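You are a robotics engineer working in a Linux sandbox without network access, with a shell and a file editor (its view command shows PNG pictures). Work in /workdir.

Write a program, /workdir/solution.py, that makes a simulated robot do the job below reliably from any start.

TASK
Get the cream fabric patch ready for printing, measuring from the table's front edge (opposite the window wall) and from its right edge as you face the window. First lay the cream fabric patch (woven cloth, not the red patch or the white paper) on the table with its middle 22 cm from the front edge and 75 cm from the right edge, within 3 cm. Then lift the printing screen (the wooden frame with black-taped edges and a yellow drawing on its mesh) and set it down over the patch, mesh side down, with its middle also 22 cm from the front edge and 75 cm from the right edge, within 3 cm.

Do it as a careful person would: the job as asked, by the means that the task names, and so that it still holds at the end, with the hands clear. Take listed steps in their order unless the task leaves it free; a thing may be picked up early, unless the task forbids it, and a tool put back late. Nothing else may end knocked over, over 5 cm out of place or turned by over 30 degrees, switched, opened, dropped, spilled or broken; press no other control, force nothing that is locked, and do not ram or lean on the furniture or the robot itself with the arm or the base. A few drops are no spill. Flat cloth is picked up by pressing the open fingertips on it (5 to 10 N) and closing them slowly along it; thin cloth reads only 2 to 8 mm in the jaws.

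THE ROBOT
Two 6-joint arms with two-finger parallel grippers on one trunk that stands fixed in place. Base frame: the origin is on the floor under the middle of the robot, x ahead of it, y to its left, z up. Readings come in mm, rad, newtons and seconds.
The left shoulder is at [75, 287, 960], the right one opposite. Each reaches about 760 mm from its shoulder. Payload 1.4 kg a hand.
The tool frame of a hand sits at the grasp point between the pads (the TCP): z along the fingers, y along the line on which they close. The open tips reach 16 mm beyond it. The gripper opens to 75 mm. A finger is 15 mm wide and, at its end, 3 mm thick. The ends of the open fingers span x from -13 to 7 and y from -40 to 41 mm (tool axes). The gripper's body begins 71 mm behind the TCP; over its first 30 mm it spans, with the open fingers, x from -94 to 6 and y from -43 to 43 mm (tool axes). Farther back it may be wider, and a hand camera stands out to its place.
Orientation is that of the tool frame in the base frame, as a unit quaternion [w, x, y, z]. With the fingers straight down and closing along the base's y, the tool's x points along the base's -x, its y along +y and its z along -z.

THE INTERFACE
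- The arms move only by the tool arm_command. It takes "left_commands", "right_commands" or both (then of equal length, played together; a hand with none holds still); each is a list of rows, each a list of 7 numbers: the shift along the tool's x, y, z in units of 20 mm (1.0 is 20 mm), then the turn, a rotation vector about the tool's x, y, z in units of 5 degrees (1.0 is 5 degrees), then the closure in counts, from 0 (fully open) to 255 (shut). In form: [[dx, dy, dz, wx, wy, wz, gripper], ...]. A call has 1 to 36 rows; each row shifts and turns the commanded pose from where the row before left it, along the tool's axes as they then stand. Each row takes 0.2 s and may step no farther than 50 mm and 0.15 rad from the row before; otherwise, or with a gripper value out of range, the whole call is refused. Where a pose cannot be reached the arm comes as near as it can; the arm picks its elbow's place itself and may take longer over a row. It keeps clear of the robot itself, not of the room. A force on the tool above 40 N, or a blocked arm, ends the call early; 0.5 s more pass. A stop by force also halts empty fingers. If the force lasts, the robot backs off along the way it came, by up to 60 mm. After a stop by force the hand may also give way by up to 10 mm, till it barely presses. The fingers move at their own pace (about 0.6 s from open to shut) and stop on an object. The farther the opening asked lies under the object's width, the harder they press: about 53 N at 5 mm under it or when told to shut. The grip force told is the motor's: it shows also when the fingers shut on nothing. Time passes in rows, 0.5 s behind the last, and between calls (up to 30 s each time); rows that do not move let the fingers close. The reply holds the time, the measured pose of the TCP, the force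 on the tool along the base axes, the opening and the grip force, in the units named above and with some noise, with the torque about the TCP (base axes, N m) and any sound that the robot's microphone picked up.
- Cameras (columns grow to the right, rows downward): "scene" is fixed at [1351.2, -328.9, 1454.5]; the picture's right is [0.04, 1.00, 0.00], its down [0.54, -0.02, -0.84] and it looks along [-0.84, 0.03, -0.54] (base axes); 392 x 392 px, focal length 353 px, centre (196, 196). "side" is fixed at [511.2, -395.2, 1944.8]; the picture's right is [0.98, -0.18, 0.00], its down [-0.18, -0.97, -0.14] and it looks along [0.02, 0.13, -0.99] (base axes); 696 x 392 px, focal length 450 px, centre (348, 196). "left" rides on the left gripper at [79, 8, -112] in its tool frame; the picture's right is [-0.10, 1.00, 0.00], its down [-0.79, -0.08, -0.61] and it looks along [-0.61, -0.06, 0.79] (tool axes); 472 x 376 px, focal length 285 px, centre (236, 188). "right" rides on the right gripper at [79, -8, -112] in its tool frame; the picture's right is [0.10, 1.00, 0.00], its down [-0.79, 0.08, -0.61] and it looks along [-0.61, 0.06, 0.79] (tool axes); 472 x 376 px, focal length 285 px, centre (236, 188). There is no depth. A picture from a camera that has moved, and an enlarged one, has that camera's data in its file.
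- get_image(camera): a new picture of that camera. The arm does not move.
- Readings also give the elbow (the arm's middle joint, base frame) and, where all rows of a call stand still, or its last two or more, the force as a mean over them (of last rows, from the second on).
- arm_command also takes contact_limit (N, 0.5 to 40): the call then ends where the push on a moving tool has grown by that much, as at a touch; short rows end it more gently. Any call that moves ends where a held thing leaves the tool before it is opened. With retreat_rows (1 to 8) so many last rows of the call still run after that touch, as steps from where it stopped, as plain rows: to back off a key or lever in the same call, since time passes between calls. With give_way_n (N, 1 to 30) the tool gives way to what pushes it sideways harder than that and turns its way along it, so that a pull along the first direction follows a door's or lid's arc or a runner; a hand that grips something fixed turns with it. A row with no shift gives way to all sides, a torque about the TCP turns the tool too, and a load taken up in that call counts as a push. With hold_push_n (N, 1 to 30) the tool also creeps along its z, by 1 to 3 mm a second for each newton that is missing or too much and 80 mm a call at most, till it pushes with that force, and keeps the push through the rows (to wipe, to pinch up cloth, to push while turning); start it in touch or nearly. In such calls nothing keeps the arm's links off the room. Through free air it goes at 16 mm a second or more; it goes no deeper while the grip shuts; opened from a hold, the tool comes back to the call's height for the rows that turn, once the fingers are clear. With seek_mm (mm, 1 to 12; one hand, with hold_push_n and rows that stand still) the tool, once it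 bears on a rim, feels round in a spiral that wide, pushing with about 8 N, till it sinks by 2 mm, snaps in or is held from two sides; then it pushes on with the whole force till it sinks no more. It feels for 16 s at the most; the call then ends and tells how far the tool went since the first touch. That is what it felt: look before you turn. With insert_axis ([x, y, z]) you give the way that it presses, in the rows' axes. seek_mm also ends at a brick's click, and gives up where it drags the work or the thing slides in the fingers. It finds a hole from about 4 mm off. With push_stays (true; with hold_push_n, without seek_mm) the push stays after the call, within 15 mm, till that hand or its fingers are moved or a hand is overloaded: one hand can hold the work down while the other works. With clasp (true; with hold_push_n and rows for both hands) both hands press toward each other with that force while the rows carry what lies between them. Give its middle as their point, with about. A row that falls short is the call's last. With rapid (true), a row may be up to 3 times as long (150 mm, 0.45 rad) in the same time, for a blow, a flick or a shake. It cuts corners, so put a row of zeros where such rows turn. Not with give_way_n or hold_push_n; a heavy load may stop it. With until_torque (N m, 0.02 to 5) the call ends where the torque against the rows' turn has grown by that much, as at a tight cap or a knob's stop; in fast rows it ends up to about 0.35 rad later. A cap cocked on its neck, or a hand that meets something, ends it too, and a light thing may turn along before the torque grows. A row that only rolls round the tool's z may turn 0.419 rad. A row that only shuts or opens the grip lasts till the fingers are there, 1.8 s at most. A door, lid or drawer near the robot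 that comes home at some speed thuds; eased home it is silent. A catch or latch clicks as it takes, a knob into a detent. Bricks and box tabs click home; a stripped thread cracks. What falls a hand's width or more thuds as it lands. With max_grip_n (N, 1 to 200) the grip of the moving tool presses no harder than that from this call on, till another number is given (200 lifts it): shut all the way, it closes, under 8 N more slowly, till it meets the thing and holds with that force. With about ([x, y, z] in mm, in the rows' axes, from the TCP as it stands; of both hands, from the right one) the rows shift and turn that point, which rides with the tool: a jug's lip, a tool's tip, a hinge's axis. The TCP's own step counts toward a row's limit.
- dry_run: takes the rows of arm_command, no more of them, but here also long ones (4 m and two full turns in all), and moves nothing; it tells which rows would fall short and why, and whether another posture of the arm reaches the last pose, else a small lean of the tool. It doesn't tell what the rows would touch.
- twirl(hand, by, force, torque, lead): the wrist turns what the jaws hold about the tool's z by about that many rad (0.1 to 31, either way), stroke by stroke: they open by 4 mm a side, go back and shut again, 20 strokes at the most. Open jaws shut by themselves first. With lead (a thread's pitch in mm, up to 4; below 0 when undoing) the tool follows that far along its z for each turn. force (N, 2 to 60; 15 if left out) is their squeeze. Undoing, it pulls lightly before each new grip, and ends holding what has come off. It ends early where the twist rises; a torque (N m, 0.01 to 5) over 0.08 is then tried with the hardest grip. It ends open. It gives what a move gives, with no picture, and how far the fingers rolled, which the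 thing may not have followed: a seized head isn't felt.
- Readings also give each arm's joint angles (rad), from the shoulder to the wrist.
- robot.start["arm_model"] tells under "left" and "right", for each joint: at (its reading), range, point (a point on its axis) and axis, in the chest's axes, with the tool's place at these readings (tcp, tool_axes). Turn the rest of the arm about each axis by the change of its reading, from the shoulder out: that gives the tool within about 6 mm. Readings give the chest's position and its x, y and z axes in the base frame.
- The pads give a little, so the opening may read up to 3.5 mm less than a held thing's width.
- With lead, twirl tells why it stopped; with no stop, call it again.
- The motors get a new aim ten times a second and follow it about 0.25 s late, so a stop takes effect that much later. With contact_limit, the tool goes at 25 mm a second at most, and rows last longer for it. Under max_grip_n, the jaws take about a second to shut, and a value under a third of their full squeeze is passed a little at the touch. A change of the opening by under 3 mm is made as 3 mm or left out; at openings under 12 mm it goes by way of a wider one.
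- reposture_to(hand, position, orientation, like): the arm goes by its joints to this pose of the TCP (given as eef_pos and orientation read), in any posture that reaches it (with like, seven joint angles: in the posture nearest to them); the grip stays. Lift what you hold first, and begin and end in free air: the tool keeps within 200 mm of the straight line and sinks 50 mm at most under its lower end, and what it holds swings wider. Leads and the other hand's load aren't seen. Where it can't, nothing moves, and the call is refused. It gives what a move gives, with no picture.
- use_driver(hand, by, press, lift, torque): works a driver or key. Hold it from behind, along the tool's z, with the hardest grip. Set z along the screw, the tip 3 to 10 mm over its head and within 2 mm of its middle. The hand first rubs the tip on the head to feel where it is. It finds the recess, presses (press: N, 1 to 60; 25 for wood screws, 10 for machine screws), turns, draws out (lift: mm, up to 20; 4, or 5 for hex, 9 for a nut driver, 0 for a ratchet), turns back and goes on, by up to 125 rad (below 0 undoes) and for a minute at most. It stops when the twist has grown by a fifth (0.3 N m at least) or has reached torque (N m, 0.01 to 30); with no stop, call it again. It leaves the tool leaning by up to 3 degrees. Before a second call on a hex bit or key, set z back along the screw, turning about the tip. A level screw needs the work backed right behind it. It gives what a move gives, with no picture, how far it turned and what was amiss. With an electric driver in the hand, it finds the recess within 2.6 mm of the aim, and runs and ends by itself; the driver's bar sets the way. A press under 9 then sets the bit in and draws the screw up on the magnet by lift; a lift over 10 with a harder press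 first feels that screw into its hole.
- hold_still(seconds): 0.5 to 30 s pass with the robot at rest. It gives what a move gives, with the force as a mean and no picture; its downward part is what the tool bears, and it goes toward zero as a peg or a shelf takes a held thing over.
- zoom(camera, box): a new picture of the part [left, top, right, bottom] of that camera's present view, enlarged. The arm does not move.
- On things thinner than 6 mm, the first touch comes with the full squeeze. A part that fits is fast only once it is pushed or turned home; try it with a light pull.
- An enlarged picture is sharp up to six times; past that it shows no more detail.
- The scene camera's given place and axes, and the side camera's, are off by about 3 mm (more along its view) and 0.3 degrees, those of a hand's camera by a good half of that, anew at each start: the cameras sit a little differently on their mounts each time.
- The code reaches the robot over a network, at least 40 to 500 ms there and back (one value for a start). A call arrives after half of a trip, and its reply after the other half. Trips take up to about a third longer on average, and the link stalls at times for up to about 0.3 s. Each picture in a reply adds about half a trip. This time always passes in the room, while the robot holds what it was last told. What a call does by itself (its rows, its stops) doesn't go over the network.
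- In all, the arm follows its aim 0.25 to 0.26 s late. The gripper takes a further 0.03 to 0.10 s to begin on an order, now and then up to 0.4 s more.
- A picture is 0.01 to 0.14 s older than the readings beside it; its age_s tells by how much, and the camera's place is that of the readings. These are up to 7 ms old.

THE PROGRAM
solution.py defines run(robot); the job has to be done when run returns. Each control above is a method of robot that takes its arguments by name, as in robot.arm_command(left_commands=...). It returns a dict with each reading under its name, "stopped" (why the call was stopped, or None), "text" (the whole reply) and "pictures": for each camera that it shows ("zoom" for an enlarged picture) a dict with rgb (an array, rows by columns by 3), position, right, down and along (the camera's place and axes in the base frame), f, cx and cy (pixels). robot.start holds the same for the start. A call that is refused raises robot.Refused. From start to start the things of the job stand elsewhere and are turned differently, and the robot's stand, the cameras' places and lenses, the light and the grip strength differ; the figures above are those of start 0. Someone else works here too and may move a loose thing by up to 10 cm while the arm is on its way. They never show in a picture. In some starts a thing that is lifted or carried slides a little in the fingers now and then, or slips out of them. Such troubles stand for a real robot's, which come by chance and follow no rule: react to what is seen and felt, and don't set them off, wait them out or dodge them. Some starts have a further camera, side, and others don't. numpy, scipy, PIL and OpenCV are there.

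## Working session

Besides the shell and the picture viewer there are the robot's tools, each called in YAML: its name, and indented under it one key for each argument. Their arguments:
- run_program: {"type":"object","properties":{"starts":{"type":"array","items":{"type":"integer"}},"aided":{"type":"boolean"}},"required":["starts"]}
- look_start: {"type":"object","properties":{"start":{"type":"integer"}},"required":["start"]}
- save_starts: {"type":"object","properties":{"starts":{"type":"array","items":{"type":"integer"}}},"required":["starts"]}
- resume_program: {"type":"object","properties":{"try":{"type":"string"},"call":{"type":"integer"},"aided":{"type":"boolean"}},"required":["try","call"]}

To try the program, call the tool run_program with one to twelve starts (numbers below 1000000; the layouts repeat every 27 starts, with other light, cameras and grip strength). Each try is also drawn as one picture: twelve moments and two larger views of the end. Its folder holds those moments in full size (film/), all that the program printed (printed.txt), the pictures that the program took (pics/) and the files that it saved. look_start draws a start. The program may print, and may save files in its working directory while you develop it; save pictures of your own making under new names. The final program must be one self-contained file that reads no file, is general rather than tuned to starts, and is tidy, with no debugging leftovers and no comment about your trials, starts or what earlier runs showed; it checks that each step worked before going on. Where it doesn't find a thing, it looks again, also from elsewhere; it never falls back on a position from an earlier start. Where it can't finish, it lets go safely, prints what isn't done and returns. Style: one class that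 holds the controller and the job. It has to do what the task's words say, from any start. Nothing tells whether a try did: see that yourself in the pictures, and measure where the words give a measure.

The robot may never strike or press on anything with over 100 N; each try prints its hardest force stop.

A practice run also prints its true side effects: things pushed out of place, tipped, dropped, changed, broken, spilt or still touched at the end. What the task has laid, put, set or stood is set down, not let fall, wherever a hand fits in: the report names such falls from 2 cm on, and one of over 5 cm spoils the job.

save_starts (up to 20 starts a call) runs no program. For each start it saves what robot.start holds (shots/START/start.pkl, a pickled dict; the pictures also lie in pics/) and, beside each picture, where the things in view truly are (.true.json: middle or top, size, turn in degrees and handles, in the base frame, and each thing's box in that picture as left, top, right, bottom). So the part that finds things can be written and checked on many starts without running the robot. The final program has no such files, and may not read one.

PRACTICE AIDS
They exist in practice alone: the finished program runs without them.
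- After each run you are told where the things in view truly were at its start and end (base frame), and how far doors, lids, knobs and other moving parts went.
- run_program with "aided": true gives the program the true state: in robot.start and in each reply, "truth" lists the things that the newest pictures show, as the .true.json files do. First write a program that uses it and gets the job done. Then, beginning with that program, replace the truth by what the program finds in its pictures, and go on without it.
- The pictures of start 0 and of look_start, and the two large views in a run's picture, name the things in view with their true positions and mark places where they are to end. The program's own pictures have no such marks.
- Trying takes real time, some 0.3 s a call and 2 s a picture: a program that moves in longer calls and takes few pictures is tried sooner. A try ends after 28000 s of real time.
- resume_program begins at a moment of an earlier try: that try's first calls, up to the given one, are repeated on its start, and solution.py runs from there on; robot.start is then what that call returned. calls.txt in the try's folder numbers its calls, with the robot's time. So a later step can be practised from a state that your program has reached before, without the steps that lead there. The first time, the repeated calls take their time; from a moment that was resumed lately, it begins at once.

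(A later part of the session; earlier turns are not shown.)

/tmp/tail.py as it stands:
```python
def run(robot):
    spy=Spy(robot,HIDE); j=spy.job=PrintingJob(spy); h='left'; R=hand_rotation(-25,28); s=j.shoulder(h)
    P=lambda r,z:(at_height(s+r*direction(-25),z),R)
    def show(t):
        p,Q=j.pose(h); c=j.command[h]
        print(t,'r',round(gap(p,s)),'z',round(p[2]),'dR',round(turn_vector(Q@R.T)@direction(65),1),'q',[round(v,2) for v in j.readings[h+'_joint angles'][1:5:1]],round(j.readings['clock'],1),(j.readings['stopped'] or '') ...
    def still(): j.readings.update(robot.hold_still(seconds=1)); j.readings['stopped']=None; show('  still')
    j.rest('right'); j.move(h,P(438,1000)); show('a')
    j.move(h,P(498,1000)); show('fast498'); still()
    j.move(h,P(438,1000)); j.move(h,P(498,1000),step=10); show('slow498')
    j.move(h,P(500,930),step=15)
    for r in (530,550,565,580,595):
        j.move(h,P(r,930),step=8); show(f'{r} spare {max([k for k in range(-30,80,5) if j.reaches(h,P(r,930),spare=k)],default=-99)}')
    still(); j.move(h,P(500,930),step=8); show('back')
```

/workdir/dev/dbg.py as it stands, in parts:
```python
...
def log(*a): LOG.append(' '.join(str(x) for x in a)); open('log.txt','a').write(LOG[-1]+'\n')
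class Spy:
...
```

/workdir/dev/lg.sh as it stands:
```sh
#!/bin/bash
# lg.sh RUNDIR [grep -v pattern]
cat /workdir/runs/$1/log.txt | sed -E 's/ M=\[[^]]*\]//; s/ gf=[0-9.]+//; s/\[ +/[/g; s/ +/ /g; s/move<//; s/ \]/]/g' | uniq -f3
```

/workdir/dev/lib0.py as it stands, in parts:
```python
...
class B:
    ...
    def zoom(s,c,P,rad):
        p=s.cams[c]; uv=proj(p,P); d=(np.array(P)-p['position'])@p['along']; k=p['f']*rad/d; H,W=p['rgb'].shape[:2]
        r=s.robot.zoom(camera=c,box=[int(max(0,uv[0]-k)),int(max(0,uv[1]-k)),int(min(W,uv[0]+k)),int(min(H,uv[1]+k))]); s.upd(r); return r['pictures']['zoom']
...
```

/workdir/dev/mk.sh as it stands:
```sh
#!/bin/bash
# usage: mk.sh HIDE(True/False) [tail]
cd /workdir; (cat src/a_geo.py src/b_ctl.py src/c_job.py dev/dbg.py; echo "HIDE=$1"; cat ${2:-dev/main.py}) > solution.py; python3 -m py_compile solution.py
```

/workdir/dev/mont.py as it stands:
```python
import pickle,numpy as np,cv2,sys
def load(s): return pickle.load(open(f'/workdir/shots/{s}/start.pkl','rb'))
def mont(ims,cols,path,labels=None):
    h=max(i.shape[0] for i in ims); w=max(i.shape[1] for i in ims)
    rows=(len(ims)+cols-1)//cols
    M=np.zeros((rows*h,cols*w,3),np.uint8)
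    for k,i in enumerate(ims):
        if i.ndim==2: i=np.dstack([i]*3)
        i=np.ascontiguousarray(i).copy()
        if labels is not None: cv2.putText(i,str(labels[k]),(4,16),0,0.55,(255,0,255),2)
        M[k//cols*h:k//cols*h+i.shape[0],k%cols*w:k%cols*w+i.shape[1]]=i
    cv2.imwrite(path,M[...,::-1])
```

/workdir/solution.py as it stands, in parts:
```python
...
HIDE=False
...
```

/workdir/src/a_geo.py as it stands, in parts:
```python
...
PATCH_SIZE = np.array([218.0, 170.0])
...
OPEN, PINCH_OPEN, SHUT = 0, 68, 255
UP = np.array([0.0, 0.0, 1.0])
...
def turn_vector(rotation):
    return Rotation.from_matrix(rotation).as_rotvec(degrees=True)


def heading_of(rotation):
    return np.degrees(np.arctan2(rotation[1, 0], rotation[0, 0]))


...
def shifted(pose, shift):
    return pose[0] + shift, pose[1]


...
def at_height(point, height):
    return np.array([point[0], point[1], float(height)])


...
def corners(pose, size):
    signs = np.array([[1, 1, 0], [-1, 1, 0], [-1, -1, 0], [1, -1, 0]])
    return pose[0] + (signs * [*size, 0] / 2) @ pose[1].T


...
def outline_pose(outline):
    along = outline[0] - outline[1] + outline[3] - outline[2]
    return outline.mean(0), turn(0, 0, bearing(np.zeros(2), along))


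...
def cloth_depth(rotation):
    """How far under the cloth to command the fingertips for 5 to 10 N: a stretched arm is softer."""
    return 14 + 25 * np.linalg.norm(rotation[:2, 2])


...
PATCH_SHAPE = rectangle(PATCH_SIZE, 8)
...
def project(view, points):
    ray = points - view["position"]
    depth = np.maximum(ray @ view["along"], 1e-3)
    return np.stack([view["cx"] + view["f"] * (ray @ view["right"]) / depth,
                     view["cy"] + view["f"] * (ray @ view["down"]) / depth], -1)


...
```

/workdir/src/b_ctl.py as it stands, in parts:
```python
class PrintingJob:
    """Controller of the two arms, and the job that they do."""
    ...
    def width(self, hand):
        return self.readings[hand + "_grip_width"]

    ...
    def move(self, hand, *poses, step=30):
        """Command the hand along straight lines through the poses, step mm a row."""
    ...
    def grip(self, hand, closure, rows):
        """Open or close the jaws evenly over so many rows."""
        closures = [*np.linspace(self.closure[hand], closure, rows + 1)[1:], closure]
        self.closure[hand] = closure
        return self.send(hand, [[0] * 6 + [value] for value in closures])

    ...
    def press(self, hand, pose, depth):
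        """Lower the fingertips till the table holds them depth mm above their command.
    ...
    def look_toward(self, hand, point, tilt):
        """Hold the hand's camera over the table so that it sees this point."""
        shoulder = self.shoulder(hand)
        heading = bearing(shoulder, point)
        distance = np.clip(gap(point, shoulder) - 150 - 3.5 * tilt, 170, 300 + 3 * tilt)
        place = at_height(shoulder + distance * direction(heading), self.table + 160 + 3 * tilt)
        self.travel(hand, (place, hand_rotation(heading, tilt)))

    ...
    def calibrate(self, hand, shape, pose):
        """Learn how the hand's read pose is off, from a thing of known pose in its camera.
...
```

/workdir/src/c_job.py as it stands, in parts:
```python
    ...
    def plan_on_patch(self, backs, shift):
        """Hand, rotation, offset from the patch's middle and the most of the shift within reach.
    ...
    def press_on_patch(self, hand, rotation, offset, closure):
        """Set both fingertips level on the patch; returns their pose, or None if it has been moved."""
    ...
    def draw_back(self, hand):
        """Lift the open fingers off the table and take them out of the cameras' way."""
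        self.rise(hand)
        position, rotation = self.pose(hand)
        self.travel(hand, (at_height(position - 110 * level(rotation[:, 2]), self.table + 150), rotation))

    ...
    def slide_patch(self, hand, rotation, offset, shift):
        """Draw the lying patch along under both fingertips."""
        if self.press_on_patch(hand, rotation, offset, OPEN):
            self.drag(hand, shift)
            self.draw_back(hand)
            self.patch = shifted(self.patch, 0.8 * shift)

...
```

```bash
            self.grip(hand, OPEN, rows=3)
        self.rise(hand)

    def hand_for(self, hand, screen):
        """The hand's pose that gives the held screen this pose."""
        (position, rotation), swing = self.pose(hand), screen[1] @ self.screen[1].T
        return screen[0] + swing @ (position - self.screen[0]), swing @ rotation

    def guide_screen(self, hand, screen, step):
        """Move the held screen to a pose; False if it leaves the fingers."""
        before = self.pose(hand)
        self.settle(hand, self.hand_for(hand, screen), step)
        after = self.pose(hand)
        swing = after[1] @ before[1].T
        self.screen = after[0] + swing @ (self.screen[0] - before[0]), swing @ self.screen[1]
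        return self.holds_bar(hand)

    def watch_screen(self, play):
        """Correct the pose of the held screen by the fixed cameras."""
        views = self.close_views(self.screen, SCREEN_SIZE + 80)
        pose, match = fit(views, SCREEN_SHAPE, self.screen, play, handle(self.screen))
        if match > 0.5:
            self.screen = pose

    def carry_screen(self, hand, stop):
        """Lift the gripped screen, carry it level to the stop and set it down; False if it slips out."""
        start, bar = self.screen, handle(self.screen)
        flex = turn(*LOAD_FLEX * start[1][:, 1])
        self.screen = bar + flex @ (start[0] - bar), flex @ start[1]
        # It first comes back to the stop's depth, so that it passes in front of the things behind.
        ahead = self.goal[1][:, 0]
        corner = start[0] + ahead * min(0, (stop[0] - start[0]) @ ahead)
        way = np.linspace(corner, stop[0], int(gap(corner, stop[0]) / 150) + 2)
        legs = [[(shifted(start, share * CARRY_SCREEN * UP), 5) for share in (0.6, 1, 1)]]
        legs += [[((place + CARRY_SCREEN * UP, stop[1]), 10)] for place in way]
        legs += [[(shifted(stop, height * UP), 4) for height in (CARRY_SCREEN, 16)]]
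        for leg in legs:
            if not all(self.guide_screen(hand, *goal) for goal in leg):
                return False
            self.watch_screen(IN_HAND)
        self.guide_screen(hand, shifted(stop, 4 * UP), 4)
        # As the table takes the weight the joints spring back, so the command gives up its lead.
        position, rotation = self.hand_for(hand, stop)
        self.move(hand, (position - 4 * UP, turn(*LOAD_FLEX * stop[1][:, 1]) @ rotation), step=3)
        self.screen = stop
        self.watch_screen(ON_TABLE)
        return self.holds_bar(hand)

    def advance_screen(self, target):
        """Do the next thing to get the screen to the target."""
        plan = self.plan_screen(target)
        if not plan:
            self.draw_screen_near()
            return
        grip, stop = plan
        hand = grip[0]
        if self.take_screen(grip) and not (self.patch_laid and not self.covers_place() and self.patch_moved()):
            self.watch_screen(ON_TABLE)
            for _ in range(2):
                if not self.carry_screen(hand, stop) or gap(self.screen[0], stop[0]) < 12:
                    break
        self.release(hand)

    # ------------------------------------------------------------ the job

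    def work(self):
        """Look, do the next thing that is due, and look again, till the screen lies over the patch."""
        self.find_screen()
        self.align_cameras()
        self.measure_goal()
        target = self.screen_place(OVER)
        patch_moves = screen_moves = 0
        while max(patch_moves, screen_moves) < 12:
            self.find_screen()
            if not self.covers_place():
                self.advance_patch(22 if self.patch_laid else min(10 + 1.5 * patch_moves, 22))
                if not self.patch_laid:
                    patch_moves += 1
                    continue
            if self.patch_laid and gap(self.screen[0], target[0]) < min(12 + screen_moves, 18):
                for hand in HANDS:
                    self.rest(hand)
                if not self.screen_moved():
                    return
            else:
                self.advance_screen(target if self.patch_laid else self.screen_place(BESIDE))
            screen_moves += 1
        raise RuntimeError("repeated attempts have not helped")

    def give_up(self, trouble):
        """Say what is not done, set down what is held and draw the hands back."""
        undone = "the screen does not lie over the patch"
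        if not self.patch_laid:
            undone = "the patch is not laid at its place, and " + undone
        print(f"Not finished ({trouble}): {undone}.")
        for hand in HANDS:
            try:
                position, rotation = self.pose(hand)
                if self.closure[hand] == SHUT:
                    self.press(hand, (at_height(position, self.table + FINGERTIP), rotation), 8)
                self.release(hand)
                self.rest(hand)
            except self.robot.Refused as refusal:
                print(f"The {hand} hand could not be drawn back: {refusal}")


def run(robot):
    job = PrintingJob(robot)
    try:
        job.work()
    except Exception as trouble:
        job.give_up(trouble)
E
python3 - <<'E'
d=open('/workdir/dev/dbg.py').read()
d=d.replace("cp,cR=s.job.command[h]","cp,cR=s.job.command[h]; tp=p+s.job.errors[h][0]").replace("p={p} dp","p={tp} dp")
d=d.replace("if not l.startswith(('left_','right_','chest','clock'))","if not l.startswith(('left_','right_','chest','clock','stops so','stopped'))")
d=d.replace("""                for h in HANDS:
                    if h+'_commands' in kw:""","""                if n=='reposture_to': log(f"  #{s.n} REPOSTURE {kw['hand']} {np.array(kw['position'])} {r['stopped']}")
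                for h in HANDS:
                    if h+'_commands' in kw:""")
i=d.index("def spy_on")
d=d[:i]+'''def spy_on(names):
    for n in names:
        def wrap(f,n=n):
            def g(self,*a,**k):
                t0=time.process_time(); r=f(self,*a,**k); T=self.robot.truth; o=''
                P=lambda p: f"{p[0]} {turn_vector(p[1])}"
                def err(name,p):
                    return f" err {p[0]-np.array(T[name]['centre'])-(9*UP if 'scr' in name else 0)}" if name in T else ''
                if n in('find_screen','watch_screen','align_cameras','screen_moved'): o=P(self.screen)+err('printing screen',self.screen)+(f' {r}' if n=='screen_moved' else '')
                if n=='watch_screen' and 'printing screen' in T: o+=f" true tilt {T['printing screen']['tilt']} z {T['printing screen']['foot_top_z']}"
                if n=='find_patch':
                    o=P(self.patch)+err('fabric patch',self.patch)+f" area {flatness(self.outline):.2f} by {[v['name'] for v in r]}"
                    if 'fabric patch' in T: o+=f" true {T['fabric patch']['centre']} open {T['fabric patch']['lies_open']} top {T['fabric patch']['top_z']}"
                if n=='patch_in': o=f"{r[0] is not None and r[0].mean(0)} m {r[1]:.2f}"
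                if n=='measure_goal':
                    o=P(self.goal)
                    if 'work table' in T: t=T['work table']['centre']; o+=f" err {self.goal[0]-[t[0]-445,t[1]-16,850]}"
                if n=='calibrate': o=f"{a[0]} {bool(r)} skew {turn_vector(self.errors[a[0]][1])} d {self.errors[a[0]][0]}"
                if n=='plan_on_patch': o=r and f"{r[0]} tilt {np.degrees(np.arccos(-r[1][2,2])):.0f} off {r[2][:2]} shift {r[3][:2]} of {a[1][:2]} cpu {time.process_time()-t0:.1f}"
                if n=='plan_screen': o=r and f"{r[0]} stop {r[1][0]} cpu {time.process_time()-t0:.1f}"
                if n in('carry_screen','take_screen','patch_moved'): o=bool(r)
                log(f'{n}: {o}'); return r
            return g
        setattr(PrintingJob,n,wrap(getattr(PrintingJob,n)))
spy_on('find_screen watch_screen align_cameras find_patch patch_in patch_moved screen_moved measure_goal calibrate plan_on_patch plan_screen carry_patch slide_patch spread_patch take_screen carry_screen draw_screen_near'.split())
_fe=first_edge
def first_edge(view,*a):
    r=_fe(view,*a); log('   edge',view['name'],round(a[1]),r and (a[0]+r[0]*direction(a[1])).round(),r and float(r[1])); return r
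'''
open('/workdir/dev/dbg.py','w').write(d)
open('/workdir/dev/main.py','w').write('''def run(robot):
    import traceback
    spy=Spy(robot,HIDE); j=spy.job=PrintingJob(spy)
    try: j.work()
    except Exception as e: log('FAILED',traceback.format_exc()); j.give_up(e)
    log('END',j.readings['clock'])
''')
E
sed -i 's/area(j.patch_outline)\/218\/170/flatness(j.outline)/' dev/t14.py; export OMP_NUM_THREADS=1; (python3 dev/t14.py 0 2 & python3 dev/t14.py 1 2; wait); dev/mk.sh False; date
```

```text
['scene'] [6.08 6.56 1.01] [0.48 0.08 0.98] [16.94 16.61  1.06]
['scene', 'side'] [4.1  3.88 1.01] [0.26 0.33 0.94] [9.24 9.34 1.07]
['scene'] [5.79 6.55 1.01] [1.02 0.64 0.99] [14.92 16.73  1.07]
['scene', 'side'] [3.68 3.77 1.01] [0.57 0.32 0.95] [ 7.17 10.26  1.08]
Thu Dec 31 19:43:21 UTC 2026
```

run_program:
  starts: [7,6,22]
  aided: true

```text
start 7: the program ran to its end; ended at 137 s after 99 calls; force stops 0; side effects: none; picture: runs/015_start7/film.png
truly, at the start (base frame, mm): fabric patch middle [551.0, 221.0, 851.0], its own corners [[437.0, 140.0, 851.0], [655.0, 129.0, 851.0], [664.0, 299.0, 851.0], [446.0, 309.0, 851.0]], 100% lying open; work table middle [1065.0, 54.0, 425.0], turned -90.0 degrees; printing screen middle [540.0, -408.0, 859.0], turned -90.0 degrees
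truly, at the end (base frame, mm): fabric patch middle [627.0, 44.0, 850.0], its own corners [[538.0, -64.0, 850.0], [749.0, -16.0, 850.0], [714.0, 149.0, 851.0], [506.0, 102.0, 851.0]], 100% lying open; work table middle [1065.0, 54.0, 425.0], turned -90.0 degrees; printing screen middle [621.0, 31.0, 860.0], turned -88.0 degrees

start 6: the program ran to its end; ended at 164 s after 137 calls; force stops 0; side effects: none; picture: runs/015_start6/film.png
truly, at the start (base frame, mm): fabric patch middle [551.0, 121.0, 851.0], its own corners [[437.0, 40.0, 851.0], [655.0, 29.0, 851.0], [664.0, 199.0, 851.0], [446.0, 209.0, 851.0]], 100% lying open; work table middle [1065.0, -46.0, 425.0], turned -90.0 degrees; printing screen middle [682.0, -440.0, 859.0], turned -90.0 degrees
truly, at the end (base frame, mm): fabric patch middle [625.0, -54.0, 850.0], its own corners [[516.0, -140.0, 850.0], [733.0, -137.0, 850.0], [731.0, 32.0, 851.0], [520.0, 29.0, 850.0]], 100% lying open; work table middle [1065.0, -46.0, 425.0], turned -90.0 degrees; printing screen middle [617.0, -65.0, 860.0], turned -90.0 degrees

start 22: the program ran to its end; ended at 282 s after 158 calls; force stops 0; side effects: none; picture: runs/015_start22/film.png
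truly, at the start (base frame, mm): fabric patch middle [501.0, 171.0, 851.0], its own corners [[387.0, 90.0, 851.0], [605.0, 79.0, 851.0], [614.0, 249.0, 851.0], [396.0, 259.0, 851.0]], 100% lying open; work table middle [1015.0, 4.0, 425.0], turned -90.0 degrees; printing screen middle [709.0, -379.0, 859.0], turned -90.0 degrees
truly, at the end (base frame, mm): fabric patch middle [572.0, -20.0, 851.0], its own corners [[481.0, -98.0, 851.0], [686.0, -66.0, 851.0], [636.0, 96.0, 851.0], [453.0, -22.0, 851.0]], 79% lying open; work table middle [1015.0, 4.0, 425.0], turned -90.0 degrees; printing screen middle [583.0, -15.0, 861.0], turned -90.0 degrees
```

```bash
cd /workdir; cat > dev/hi.sh <<'E'
#!/bin/bash
# high-level log
/workdir/dev/lg.sh $1 | grep -v -E "^ (#|edge)|^patch_in" | cut -c1-${2:-150}; grep -E "blocked|out of reach|REPOST|stopped" /workdir/runs/$1/log.txt | sed -E 's/ M=\[[^]]*\]//; s/ +/ /g' | cut -c1-260
E
chmod +x dev/hi.sh; dev/hi.sh 015_start22
```

```text
find_screen: [706.3 -373.8 864.1] [0. 0. -0.2] err [-2.7 5.2 -3.9]
align_cameras: [706.2 -373.5 866.] [0. 0. -0.2] err [-2.8 5.5 -2.]
find_screen: [706.4 -373.5 865.8] [0. 0. 0.] err [-2.6 5.5 -2.2]
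find_patch: [499.8 173.9 849.] [0. 0. -2.8] err [-1.2 2.9 -2.] area 1.00 by ['scene', 'side'] true [501.0, 171.0, 851.0] open 1.0 top 851.0
calibrate: left True skew [-3.7 -2.9 2.6] d [1.9 -0.9 -1.3]
calibrate: right True skew [-0.1 3.4 0.3] d [-2.3 7.9 -8.6]
measure_goal: [570.2 -6.9 848.] [0. 0. -0.2] err [0.2 5.1 -2.]
find_screen: [706.4 -373.5 865.8] [0. 0. 0.] err [-2.6 5.5 -2.2]
find_patch: [500.3 174. 849.] [0. 0. -3.] err [-0.7 3. -2.] area 0.99 by ['scene', 'side'] true [501.0, 171.0, 851.0] open 1.0 top 851.0
plan_on_patch: left tilt 35 off [-12.9 7.7] shift [69.9 -180.8] of [69.9 -180.8] cpu 0.1
find_patch: [500.1 173.9 849.] [0. 0. -2.9] err [-0.9 2.9 -2.] area 0.99 by ['scene', 'side'] true [501.0, 171.0, 851.0] open 1.0 top 851.0
calibrate: left True skew [-3. -4. 0.8] d [0.8 -4.2 2.9]
patch_moved: False
carry_patch: 
find_screen: [706.4 -373.5 865.8] [0. 0. 0.] err [-2.6 5.5 -2.2]
find_patch: [599.5 54.1 849.] [0. 0. 10.] err [11.5 12.1 -5.] area 0.69 by ['scene', 'side'] true [588.0, 42.0, 854.0] open 0.8 top 874.0
plan_on_patch: left tilt 35 off [-18.2 8.3] shift [-0. -0.] of [-0. -0.] cpu 0.1
find_patch: [595.3 52.1 849.] [0. 0. 10.6] err [7.3 10.1 -5.] area 0.71 by ['scene', 'side'] true [588.0, 42.0, 854.0] open 0.8 top 874.0
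patch_moved: False
spread_patch: 
find_screen: [706.4 -373.5 865.8] [0. 0. 0.] err [-2.6 5.5 -2.2]
find_patch: [599.9 19.9 849.] [0. 0. 15.9] err [7.9 9.9 -5.] area 0.71 by ['scene', 'side'] true [592.0, 10.0, 854.0] open 0.8 top 875.0
plan_on_patch: right tilt 35 off [-17.2 -10.2] shift [-0. -0.] of [-0. -0.] cpu 0.1
find_patch: [596.7 19. 849.] [0. 0. 16.7] err [4.7 9. -5.] area 0.73 by ['scene', 'side'] true [592.0, 10.0, 854.0] open 0.8 top 875.0
patch_moved: False
spread_patch: 
find_screen: [706.4 -373.5 865.8] [0. 0. 0.1] err [-2.6 5.5 -2.2]
find_patch: [587.8 56.1 849.] [0. 0. 11.8] err [4.8 8.1 -5.] area 0.72 by ['scene', 'side'] true [583.0, 48.0, 854.0] open 0.8 top 870.0
plan_on_patch: left tilt 35 off [0. -0.] shift [-0. -0.] of [-0. -0.] cpu 0.0
find_patch: [590.4 57.3 849.] [0. 0. 11.3] err [7.4 9.3 -5.] area 0.70 by ['scene', 'side'] true [583.0, 48.0, 854.0] open 0.8 top 870.0
patch_moved: False
spread_patch: 
find_screen: [706.4 -373.5 865.8] [0. 0. 0.] err [-2.6 5.5 -2.2]
find_patch: [585.5 21.1 849.] [0. 0. 10.] err [7.5 8.1 -4.] area 0.73 by ['scene', 'side'] true [578.0, 13.0, 853.0] open 0.82 top 871.0
plan_on_patch: left tilt 35 off [-17.1 10.3] shift [-15.3 -28.] of [-15.3 -28.] cpu 0.1
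find_patch: [585.6 21.3 849.] [0. 0. 10.6] err [7.6 8.3 -4.] area 0.72 by ['scene', 'side'] true [578.0, 13.0, 853.0] open 0.82 top 871.0
patch_moved: False
slide_patch: 
find_screen: [706.4 -373.5 865.8] [0. 0. 0.] err [-2.6 5.5 -2.2]
find_patch: [579.1 -10.9 849.] [0. 0. 12.1] err [8.1 9.1 -4.] area 0.72 by ['scene', 'side'] true [571.0, -20.0, 853.0] open 0.81 top 870.0
plan_screen: None
screen_moved: [706.4 -373.4 865.8] [0. 0. 0.] err [-2.6 5.6 -2.2] False
draw_screen_near: 
find_screen: [602. -369.4 866.1] [0. 0. 0.8] err [-3. 5.6 -1.9]
find_patch: [578.7 -10.7 849.] [0. 0. 13.] err [7.7 9.3 -4.] area 0.73 by ['scene', 'side'] true [571.0, -20.0, 853.0] open 0.81 top 870.0
plan_screen: ('right', 90, 10) stop [570.2 -12.9 866.] cpu 0.1
screen_moved: [602. -369.3 866.1] [0. 0. 0.8] err [-3. 5.7 -1.9] False
take_screen: True
patch_moved: False
watch_screen: [601.1 -370.5 866.1] [0. -0. 0.3] err [-2.9 5.5 -1.9] true tilt 0 z [850.0, 868.0]
watch_screen: [597.8 -370.5 895.] [0.7 -2.1 -0.5] err [-3.2 5.5 -2.] true tilt 2 z [872.0, 903.0]
watch_screen: [577.6 -368.4 904.1] [0.3 -1.7 -0.2] err [-2.4 5.6 -1.9] true tilt 2 z [883.0, 910.0]
watch_screen: [564.4 -261.7 900.6] [-1. -0.3 0.4] err [-2.6 5.3 -1.4] true tilt 1 z [879.0, 907.0]
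watch_screen: [574.5 -139.4 900.9] [-0.8 -1.2 -0.5] err [-2.5 5.6 -0.1] true tilt 2 z [877.0, 908.0]
watch_screen: [576.8 -16. 894.] [-0.5 -0.7 -0.] err [-2.2 5. -0.] true tilt 1 z [872.0, 898.0]
watch_screen: [569.6 -14.7 878.7] [-0.6 0.4 -0.5] err [-2.4 5.3 0.7] true tilt 1 z [856.0, 883.0]
watch_screen: [571.7 -9. 866.] [0. -0. -0.5] err [-4.3 6. -4.] true tilt 1 z [850.0, 872.0]
carry_screen: True
find_screen: [580.3 -9.7 870.5] [0. 0. 0.1] err [-2.7 5.3 0.5]
screen_moved: [580.3 -9.8 870.5] [0. 0. 0.1] err [-2.7 5.2 0.5] False
END 280.8
```

```bash
cd /workdir; dev/lg.sh 015_start22 | sed -n '/plan_on_patch/,/carry_patch: /p' | grep -E "^ #.*p=" | head -12 | cut -c1-150;  dev/lg.sh 015_start22 | tail -16 | grep "p=" | cut -c1-150; cat > dev/pz.py <<'E'
import sys,glob,json; sys.path.insert(0,'/workdir/dev')
from mont import *
# pz.py RUN cols scale names...   montage of chosen pictures
d='/workdir/runs/'+sys.argv[1]; fs=[glob.glob(f'{d}/pics/{int(n):03d}_*.png')[0] for n in sys.argv[4:]]
ims=[cv2.imread(f)[...,::-1] for f in fs]; ims=[i[:,152:544] if i.shape[1]>500 else i for i in ims]
k=float(sys.argv[3]); mont([cv2.resize(i,None,fx=k,fy=k,interpolation=cv2.INTER_AREA) for i in ims],int(sys.argv[2]),'/workdir/dev/v/a.png',[f.split('/')[-1][:-4] for f in fs])
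E
ls runs/015_start22/pics | grep png | sed -n 5,50p | tr '\n' ' '
```

```text
 #15[17.2] travel r p=[254.1 -299.6 1009.8] dp=[4.1 0.5 1.8] dR=[0.1 -0.1 -0.] F=[2.3 -0.5 2.3] w=74.9 
 #16[19.2] travel l p=[390.7 240. 998.7] dp=[-0.3 0.3 0.7] dR=[0.5 0.4 0.5] F=[-0.4 -0.3 -0.5] w=74.9 
 #20[24.1] press_on_patch l p=[481.6 183.4 890.5] dp=[-5.7 1.7 -0.4] dR=[-0. 0.6 -0.4] F=[-4.5 0.9 -0.7] w=55.1 
 #23[28.9] press l p=[491.7 180.8 860.2] dp=[15.5 -7.6 22.6] dR=[-1.7 -4.2 -0.5] F=[-0.4 0.4 7.3] w=55.1 
 #24[30.2] press l p=[495.5 179.5 859.8] dp=[19.3 -8.9 27.9] dR=[-2.3 -5.3 -0.4] F=[1.1 -0.3 7.7] w=55.1 
 #25[39.1] grip<carry_patch l p=[497. 178. 859.1] dp=[20.8 -10.4 27.2] dR=[-2.7 -5.8 -0.5] F=[-2.2 -0.5 7.2] w=1.6 
 #26[42.0] carry_patch l p=[484.1 183.4 873.4] dp=[-3.2 1.7 -6.4] dR=[-0.2 0.7 -0.2] F=[-1.1 0.6 -1.3] w=1.6 
 #27[47.9] carry_patch l p=[553.7 1.8 882.] dp=[-3.5 1. 2.2] dR=[-0.2 -0.4 -0.5] F=[-8.4 5.3 -1.1] w=1.6 
 #28[51.0] press l p=[564.4 -4. 863.] dp=[18.3 -11.5 31.5] dR=[-3.5 -5.6 -0.4] F=[3.3 -2. 6.8] w=1.6 
 #29[54.9] grip<carry_patch l p=[563.6 -6.1 862.8] dp=[17.5 -13.6 31.3] dR=[-3.4 -5.9 -0.6] F=[0.4 -1.4 4.4] w=74.9 
 #30[58.4] rise l p=[525.3 17.4 926.5] dp=[1.7 -0.5 -6.4] dR=[0. 0. -0.3] F=[9.6 -6.5 1.] w=74.9 
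 #31[60.2] travel l p=[432.6 72.5 994.8] dp=[1.3 -2. -3.1] dR=[-0.3 -0.4 -0.3] F=[6.3 -2.2 1.7] w=74.9 
 #145[263.9] settle r p=[426. 2.3 875.8] dp=[-9.3 -3.6 -16.3] dR=[-1.4 3.8 -0.4] F=[5.2 2.4 -1.4] w=28.6 
 #148[266.6] settle r p=[428.2 3.2 866.] dp=[-7.7 -4. -16.6] dR=[-1.7 3.3 -0.4] F=[4.9 3.8 -1.3] w=28.6 
 #149[269.4] carry_screen r p=[430.5 6. 866.4] dp=[3.9 2.4 8.2] dR=[-0. -1.6 -0.3] F=[0.5 1.5 1.8] w=28.3 
 #152[272.7] grip<release r p=[427.2 4.8 865.1] dp=[0.6 1.2 6.9] dR=[-0.3 -0.6 -0.4] F=[-1.6 -0.6 1.8] w=74.9 
 #153[275.9] rise r p=[430.4 -1.6 933.] dp=[1.2 2.5 0.] dR=[0. -0.3 -0.] F=[-6.7 -4.8 -2.3] w=74.9 
 #156[280.8] travel r p=[253. -298.2 1006.7] dp=[3. 1.9 -1.3] dR=[-0.2 -0.6 0.7] F=[1.6 0.6 1.6] w=74.9 
001_zoom.png 002_zoom.png 003_zoom.png 004_zoom.png 007_left.png 009_right.png 010_scene.png 011_side.png 012_zoom.png 013_zoom.png 014_zoom.png 015_zoom.png 019_zoom.png 020_zoom.png 021_left.png 024_zoom.png 025_zoom.png 040_zoom.png 041_zoom.png 042_zoom.png 043_zoom.png 045_zoom.png 047_zoom.png 049_zoom.png 050_zoom.png 059_zoom.png 060_zoom.png 061_zoom.png 062_zoom.png 066_zoom.png 067_zoom.png 070_zoom.png 071_zoom.png 077_zoom.png 078_zoom.png 079_zoom.png 081_zoom.png 085_zoom.png 086_zoom.png 088_zoom.png 089_zoom.png 097_zoom.png 098_zoom.png 099_zoom.png 100_zoom.png 102_zoom.png 
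```

```bash
cd /workdir; python3 dev/pz.py 015_start22 4 0.8 25 42 43 61 62 79 81 100
```

```text
(no output)
```

View /workdir/dev/v/a.png

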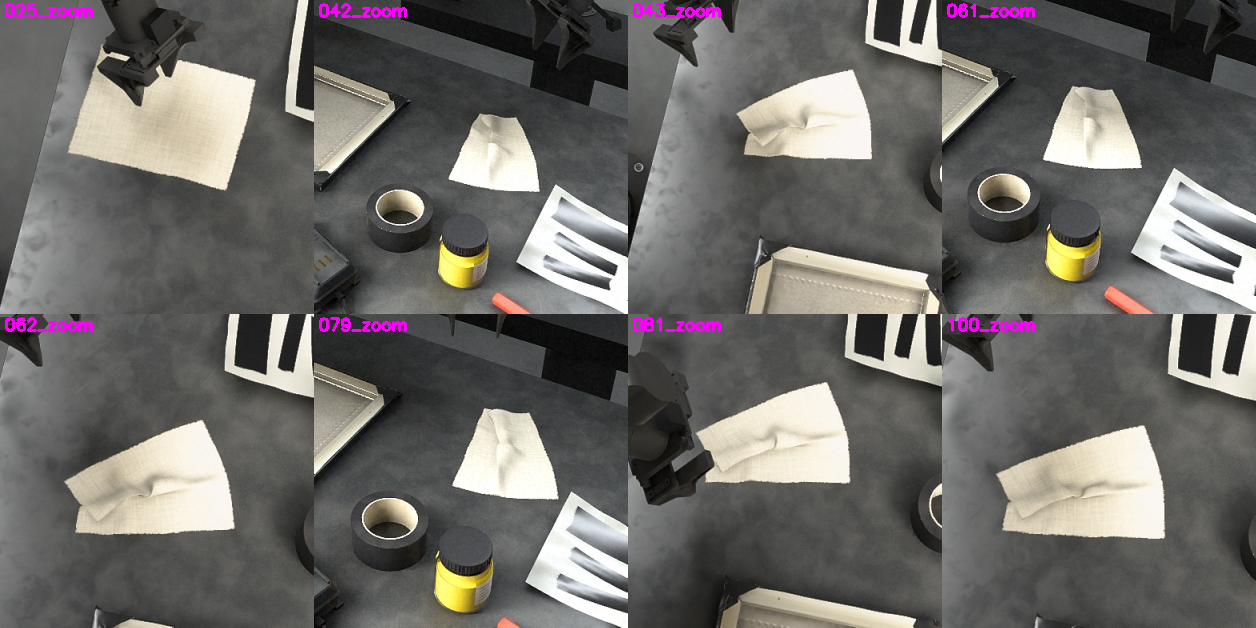

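```bash
cd /workdir; cat > dev/e8.py <<'E'

def run(robot):
    spy=Spy(robot,HIDE); j=spy.job=PrintingJob(spy); T=spy.truth
    t=T['work table']['centre']; goal=np.array([t[0]-445,t[1]-16,851.]); j.goal=goal,np.eye(3)
    s=T['printing screen']['centre']; j.screen=np.array([s[0],s[1],868.]),np.eye(3)
    home=np.array(T['fabric patch']['centre']); rng=np.random.default_rng(SEED+int(s[0]*7+abs(j.lenses['scene']['position'][1])))
    def res(*a): open('res.txt','a').write(' '.join(str(x) for x in a)+'\n')
    def look():
        P=j.patch[0] if j.patch else home
        lens=j.lenses['side']; px=project(lens,corners((P,np.eye(3)),(330,330)))
        box=[int(v) for v in (*np.clip(px.min(0),0,(696,392)),*np.clip(px.max(0),0,(696,392)))]
        spy.zoom(camera='side',box=box)
        x=T['fabric patch']; c=np.array(x['own_corners'],float)[[2,3,0,1]]; c[:,2]=851
        j.outline=c; j.patch=at_height(x['centre'],851),outline_pose(c)[1]
        return x['lies_open'],x['top_z']-851
    j.find_patch=lambda: []; j.patch_moved=lambda: False
    look(); j.look_toward('left',home,0); j.calibrate('left',PATCH_SHAPE,j.patch)
    order=list(rng.permutation(len(VARIANTS)))*3
    for cycle in range(CYCLES):
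        name,opening,lift,force,kind=VARIANTS[order[cycle]]
        plan=j.plan_on_patch((0,15),at_height(goal-j.patch[0],0))
        if not plan: res('noplan'); break
        h,R,off,shift=plan; yaw=heading_of(j.patch[1])
        pose=j.press_on_patch(h,R,off,255*(1-opening/75))
        j.grip(h,SHUT,rows=opening//8); up=shifted(pose,lift*UP); w=j.width(h)
        if w>0.8:
            j.move(h,up,step=5); w2=j.width(h); j.move(h,shifted(up,shift),step=8); pose=shifted(pose,shift)
            j.press(h,pose,force*cloth_depth(R))
        else: w2=0
        j.grip(h,OPEN,rows=8); j.draw_back(h); want=pose[0]-off; j.patch=want,j.patch[1]
        o,top=look(); side=(j.patch[0]-want)@R[:,1]
        res(name,f"tilt {np.degrees(np.arccos(-R[2,2])):.0f} shift {np.linalg.norm(shift):.0f} w {w} {w2} open {o} top {top} side {side:.0f} yaw {yaw:.0f}->{heading_of(j.patch[1]):.0f}")
        for roll in (0,0,0):
            if o>0.95: break
            plan=j.plan_on_patch((0,20,40),np.zeros(3))
            if not plan: break
            h,R,off,_=plan; before=j.patch[0]; j.outline=corners(j.patch,PATCH_SIZE*.9)
            pose=j.press_on_patch(h,R,off,255*(1-40/75)); j.press(h,pose,1.9*cloth_depth(R)); j.grip(h,OPEN,rows=6); j.draw_back(h)
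            o,top=look(); res(f"    spread {h} open {o} top {top} side {(j.patch[0]-before)@R[:,1]:.0f}")
        if o<0.93: break
        for _ in range(2):
            back=at_height(home-j.patch[0],0)
            if np.linalg.norm(back)<40 or cycle==CYCLES-1: break
            plan=j.plan_on_patch((0,20,40,60,80),back)
            if plan: j.slide_patch(*plan); o,top=look()
    res('skew',turn_vector(j.errors['left'][1]))
    spy.zoom(camera='scene',box=[0,0,20,20])
E
cat > /tmp/p.py <<'E'
SEED=0; CYCLES=4
VARIANTS=[('A40firm',40,20,1.9,''),('B40light',40,20,0.2,''),('C75firm',75,20,1.9,''),('D55firm',55,20,1.9,'')]
E
cat dev/e8.py /tmp/p.py > /tmp/tail.py; dev/mk.sh False /tmp/tail.py
```

```text
(no output)
```

run_program:
  starts: [22,7,2,13,4,24]
  aided: true

```text
start 22: the program ran to its end; ended at 237 s after 94 calls; force stops 0; side effects: none; picture: runs/016_start22/film.png
truly, at the start (base frame, mm): fabric patch middle [501.0, 171.0, 851.0], its own corners [[387.0, 90.0, 851.0], [605.0, 79.0, 851.0], [614.0, 249.0, 851.0], [396.0, 259.0, 851.0]], 100% lying open; work table middle [1015.0, 4.0, 425.0], turned -90.0 degrees; printing screen middle [709.0, -379.0, 859.0], turned -90.0 degrees
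truly, at the end (base frame, mm): fabric patch middle [579.0, 20.0, 851.0], its own corners [[619.0, -111.0, 851.0], [694.0, 94.0, 851.0], [533.0, 144.0, 851.0], [465.0, -47.0, 851.0]], 99% lying open; work table middle [1015.0, 4.0, 425.0], turned -90.0 degrees; printing screen middle [709.0, -379.0, 859.0], turned -90.0 degrees; long tape strip middle [689.0, 335.0, 857.0], its own corners [[659.0, 473.0, 860.0], [672.0, 199.0, 883.0], [719.0, 199.0, 874.0], [707.0, 474.0, 864.0]], 100% lying open; short tape strip middle [746.0, 270.0, 855.0], its own corners [[737.0, 326.0, 851.0], [732.0, 217.0, 866.0], [756.0, 216.0, 863.0], [761.0, 324.0, 852.0]], 100% lying open; release paper middle [735.0, 335.0, 859.0], its own corners [[645.0, 486.0, 863.0], [660.0, 184.0, 893.0], [826.0, 184.0, 862.0], [813.0, 486.0, 887.0]], 100% lying open; short tape strip middle [788.0, 270.0, 852.0], its own corners [[768.0, 322.0, 852.0], [786.0, 215.0, 860.0], [809.0, 218.0, 857.0], [791.0, 326.0, 852.0]], 100% lying open

start 7: the program ran to its end; ended at 122 s after 53 calls; force stops 0; side effects: none; picture: runs/016_start7/film.png
truly, at the start (base frame, mm): fabric patch middle [551.0, 221.0, 851.0], its own corners [[437.0, 140.0, 851.0], [655.0, 129.0, 851.0], [664.0, 299.0, 851.0], [446.0, 309.0, 851.0]], 100% lying open; work table middle [1065.0, 54.0, 425.0], turned -90.0 degrees; printing screen middle [540.0, -408.0, 859.0], turned -90.0 degrees
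truly, at the end (base frame, mm): fabric patch middle [565.0, 215.0, 851.0], its own corners [[500.0, 93.0, 851.0], [698.0, 180.0, 851.0], [630.0, 335.0, 851.0], [432.0, 248.0, 851.0]], 100% lying open; work table middle [1065.0, 54.0, 425.0], turned -90.0 degrees; printing screen middle [540.0, -408.0, 859.0], turned -90.0 degrees; long tape strip middle [739.0, 385.0, 857.0], its own corners [[709.0, 523.0, 860.0], [722.0, 249.0, 883.0], [769.0, 249.0, 874.0], [757.0, 524.0, 864.0]], 100% lying open; short tape strip middle [796.0, 320.0, 855.0], its own corners [[787.0, 375.0, 851.0], [782.0, 267.0, 866.0], [806.0, 266.0, 863.0], [811.0, 374.0, 852.0]], 100% lying open; release paper middle [785.0, 385.0, 859.0], its own corners [[695.0, 536.0, 863.0], [710.0, 234.0, 893.0], [876.0, 234.0, 862.0], [863.0, 536.0, 887.0]], 100% lying open; short tape strip middle [792.0, 455.0, 854.0], its own corners [[773.0, 507.0, 861.0], [787.0, 399.0, 852.0], [811.0, 402.0, 851.0], [797.0, 509.0, 865.0]], 100% lying open

start 2: the program ran to its end; ended at 154 s after 77 calls; force stops 0; side effects: none; picture: runs/016_start2/film.png
truly, at the start (base frame, mm): fabric patch middle [451.0, 221.0, 851.0], its own corners [[337.0, 140.0, 851.0], [555.0, 129.0, 851.0], [564.0, 299.0, 851.0], [346.0, 309.0, 851.0]], 100% lying open; work table middle [965.0, 54.0, 425.0], turned -90.0 degrees; printing screen middle [622.0, -327.0, 859.0], turned -90.0 degrees; long tape strip middle [639.0, 385.0, 857.0], its own corners [[609.0, 523.0, 860.0], [622.0, 249.0, 883.0], [669.0, 249.0, 874.0], [657.0, 524.0, 864.0]], 100% lying open
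truly, at the end (base frame, mm): fabric patch middle [457.0, 197.0, 851.0], its own corners [[337.0, 128.0, 851.0], [549.0, 95.0, 851.0], [575.0, 262.0, 851.0], [363.0, 295.0, 851.0]], 100% lying open; work table middle [965.0, 54.0, 425.0], turned -90.0 degrees; printing screen middle [622.0, -327.0, 859.0], turned -90.0 degrees; long tape strip middle [639.0, 385.0, 857.0], its own corners [[609.0, 523.0, 860.0], [622.0, 249.0, 883.0], [669.0, 249.0, 874.0], [657.0, 524.0, 864.0]], 100% lying open; short tape strip middle [696.0, 320.0, 855.0], its own corners [[687.0, 376.0, 851.0], [682.0, 267.0, 866.0], [706.0, 266.0, 863.0], [711.0, 374.0, 852.0]], 100% lying open; release paper middle [685.0, 385.0, 859.0], its own corners [[595.0, 536.0, 863.0], [610.0, 234.0, 893.0], [776.0, 234.0, 862.0], [763.0, 536.0, 887.0]], 100% lying open; short tape strip middle [692.0, 455.0, 854.0], its own corners [[673.0, 507.0, 861.0], [687.0, 399.0, 852.0], [711.0, 402.0, 851.0], [697.0, 509.0, 865.0]], 100% lying open; short tape strip middle [738.0, 320.0, 852.0], its own corners [[718.0, 372.0, 852.0], [736.0, 265.0, 860.0], [759.0, 268.0, 857.0], [741.0, 376.0, 852.0]], 100% lying open

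start 13: the program ran to its end; ended at 144 s after 66 calls; force stops 0; side effects: none; picture: runs/016_start13/film.png
truly, at the start (base frame, mm): fabric patch middle [501.0, 121.0, 851.0], its own corners [[387.0, 40.0, 851.0], [605.0, 29.0, 851.0], [614.0, 199.0, 851.0], [396.0, 209.0, 851.0]], 100% lying open; work table middle [1015.0, -46.0, 425.0], turned -90.0 degrees; printing screen middle [632.0, -445.0, 859.0], turned -90.0 degrees
truly, at the end (base frame, mm): fabric patch middle [582.0, -60.0, 851.0], its own corners [[483.0, -149.0, 851.0], [686.0, -146.0, 851.0], [690.0, 22.0, 851.0], [473.0, 20.0, 851.0]], 100% lying open; work table middle [1015.0, -46.0, 425.0], turned -90.0 degrees; printing screen middle [632.0, -445.0, 859.0], turned -90.0 degrees; long tape strip middle [689.0, 285.0, 857.0], its own corners [[659.0, 423.0, 860.0], [672.0, 149.0, 883.0], [719.0, 149.0, 874.0], [707.0, 424.0, 864.0]], 100% lying open; short tape strip middle [746.0, 220.0, 855.0], its own corners [[737.0, 276.0, 851.0], [732.0, 167.0, 866.0], [756.0, 166.0, 863.0], [761.0, 274.0, 852.0]], 100% lying open; release paper middle [735.0, 285.0, 859.0], its own corners [[645.0, 436.0, 863.0], [659.0, 134.0, 893.0], [826.0, 134.0, 862.0], [813.0, 436.0, 887.0]], 100% lying open; short tape strip middle [788.0, 220.0, 852.0], its own corners [[768.0, 272.0, 852.0], [786.0, 165.0, 860.0], [809.0, 168.0, 857.0], [791.0, 276.0, 852.0]], 100% lying open; cloth tape roll middle [855.0, -65.0, 874.0], turned -90.0 degrees; jar lid middle [880.0, 65.0, 936.0], turned -100.0 degrees; ink jar middle [880.0, 65.0, 895.0], turned -100.0 degrees

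start 4: the program ran to its end; ended at 141 s after 64 calls; force stops 0; side effects: none; picture: runs/016_start4/film.png
truly, at the start (base frame, mm): fabric patch middle [501.0, 221.0, 851.0], its own corners [[387.0, 140.0, 851.0], [605.0, 129.0, 851.0], [614.0, 299.0, 851.0], [396.0, 309.0, 851.0]], 100% lying open; work table middle [1015.0, 54.0, 425.0], turned -90.0 degrees; printing screen middle [584.0, -418.0, 859.0], turned -90.0 degrees
truly, at the end (base frame, mm): fabric patch middle [530.0, 180.0, 851.0], its own corners [[415.0, 105.0, 851.0], [629.0, 85.0, 851.0], [645.0, 253.0, 851.0], [430.0, 272.0, 851.0]], 100% lying open; work table middle [1015.0, 54.0, 425.0], turned -90.0 degrees; printing screen middle [584.0, -418.0, 859.0], turned -90.0 degrees; long tape strip middle [689.0, 385.0, 857.0], its own corners [[659.0, 523.0, 860.0], [672.0, 249.0, 883.0], [719.0, 249.0, 874.0], [707.0, 524.0, 864.0]], 100% lying open; short tape strip middle [746.0, 320.0, 855.0], its own corners [[737.0, 376.0, 851.0], [732.0, 267.0, 866.0], [756.0, 266.0, 863.0], [761.0, 374.0, 852.0]], 100% lying open; release paper middle [735.0, 385.0, 859.0], its own corners [[645.0, 536.0, 863.0], [660.0, 234.0, 893.0], [826.0, 234.0, 862.0], [813.0, 536.0, 887.0]], 100% lying open; short tape strip middle [788.0, 320.0, 852.0], its own corners [[768.0, 372.0, 852.0], [786.0, 265.0, 860.0], [809.0, 268.0, 857.0], [791.0, 376.0, 852.0]], 100% lying open; short tape strip middle [742.0, 455.0, 854.0], its own corners [[723.0, 507.0, 861.0], [737.0, 399.0, 852.0], [761.0, 402.0, 851.0], [747.0, 509.0, 865.0]], 100% lying open

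start 24: the program ran to its end; ended at 176 s after 74 calls; force stops 0; side effects: none; picture: runs/016_start24/film.png
truly, at the start (base frame, mm): fabric patch middle [451.0, 121.0, 851.0], its own corners [[337.0, 40.0, 851.0], [555.0, 29.0, 851.0], [564.0, 199.0, 851.0], [346.0, 209.0, 851.0]], 100% lying open; work table middle [965.0, -46.0, 425.0], turned -90.0 degrees; printing screen middle [537.0, -367.0, 859.0], turned -90.0 degrees
truly, at the end (base frame, mm): fabric patch middle [458.0, 99.0, 851.0], its own corners [[343.0, 24.0, 851.0], [554.0, 3.0, 851.0], [574.0, 171.0, 851.0], [359.0, 192.0, 851.0]], 100% lying open; work table middle [965.0, -46.0, 425.0], turned -90.0 degrees; printing screen middle [537.0, -367.0, 859.0], turned -90.0 degrees; long tape strip middle [639.0, 285.0, 857.0], its own corners [[609.0, 423.0, 860.0], [622.0, 149.0, 883.0], [669.0, 149.0, 874.0], [657.0, 424.0, 864.0]], 100% lying open; release paper middle [685.0, 285.0, 859.0], its own corners [[595.0, 436.0, 863.0], [609.0, 134.0, 893.0], [776.0, 134.0, 862.0], [763.0, 436.0, 887.0]], 100% lying open; short tape strip middle [696.0, 220.0, 855.0], its own corners [[687.0, 276.0, 851.0], [682.0, 167.0, 866.0], [706.0, 166.0, 863.0], [711.0, 274.0, 852.0]], 100% lying open; short tape strip middle [738.0, 220.0, 852.0], its own corners [[718.0, 272.0, 852.0], [736.0, 165.0, 860.0], [759.0, 168.0, 857.0], [741.0, 276.0, 852.0]], 100% lying open
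```

```bash
cd /workdir; for d in runs/016_*; do echo $d; cat $d/res.txt; done
```

```text
runs/016_start13
D55firm tilt 35 shift 196 w 0.0 0 open 1.0 top 6.0 side -14 yaw -3->-8
A40firm tilt 35 shift 196 w 2.1 2.1 open 0.98 top 21.0 side 18 yaw -8->4
B40light tilt 35 shift 182 w 0.0 0 open 1.0 top 5.0 side -18 yaw 3->-3
C75firm tilt 35 shift 189 w 1.8 1.8 open 1.0 top 13.0 side 9 yaw -3->1
skew [-0.7  5.9  2.8]
runs/016_start2
B40light tilt 20 shift 196 w 0.0 0 open 1.0 top 4.0 side -15 yaw -3->-3
C75firm tilt 20 shift 184 w 6.8 6.4 open 1.0 top 11.0 side 1 yaw -3->3
D55firm tilt 20 shift 180 w 1.8 1.8 open 1.0 top 8.0 side 2 yaw -0->-2
A40firm tilt 20 shift 183 w 0.0 0 open 1.0 top 6.0 side -10 yaw -2->-9
skew [ 1.2  3.4 -0.9]
runs/016_start22
D55firm tilt 35 shift 196 w 1.8 1.8 open 0.97 top 21.0 side 38 yaw -3->23
A40firm tilt 35 shift 189 w 1.8 1.8 open 0.99 top 16.0 side 12 yaw 26->42
C75firm tilt 35 shift 166 w 2.1 2.1 open 0.99 top 17.0 side 3 yaw 41->42
B40light tilt 35 shift 188 w 1.8 1.8 open 0.99 top 17.0 side 32 yaw 42->70
skew [-2.8 -4.2  0.9]
runs/016_start24
C75firm tilt 30 shift 196 w 2.4 2.4 open 0.85 top 27.0 side -4 yaw -3->8
    spread right open 0.99 top 17.0 side 3
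B40light tilt 35 shift 193 w 0.0 0 open 1.0 top 8.0 side -13 yaw -19->-17
A40firm tilt 35 shift 173 w 0.0 0 open 1.0 top 9.0 side -17 yaw -17->-11
D55firm tilt 35 shift 193 w 0.0 0 open 1.0 top 8.0 side -13 yaw -10->-6
skew [ 1.6  2.  -0.5]
runs/016_start4
A40firm tilt 30 shift 196 w 0.0 0 open 1.0 top 3.0 side -9 yaw -3->-2
C75firm tilt 30 shift 177 w 1.8 1.8 open 0.95 top 17.0 side -1 yaw -2->-14
    spread left open 1.0 top 10.0 side -15
B40light tilt 30 shift 186 w 0.0 0 open 1.0 top 6.0 side -11 yaw -12->-7
D55firm tilt 30 shift 166 w 0.0 0 open 1.0 top 6.0 side -9 yaw -7->-5
skew [-2.2  0.4  2.3]
runs/016_start7
A40firm tilt 35 shift 137 w 0.0 0 open 1.0 top 4.0 side -11 yaw -3->4
B40light tilt 35 shift 125 w 0.0 0 open 1.0 top 4.0 side -11 yaw 4->9
D55firm tilt 35 shift 97 w 0.0 0 open 1.0 top 8.0 side -8 yaw 9->13
C75firm tilt 35 shift 133 w 0.0 0 open 1.0 top 5.0 side 0 yaw 18->24
skew [-0.  -7.1 -1.5]
```

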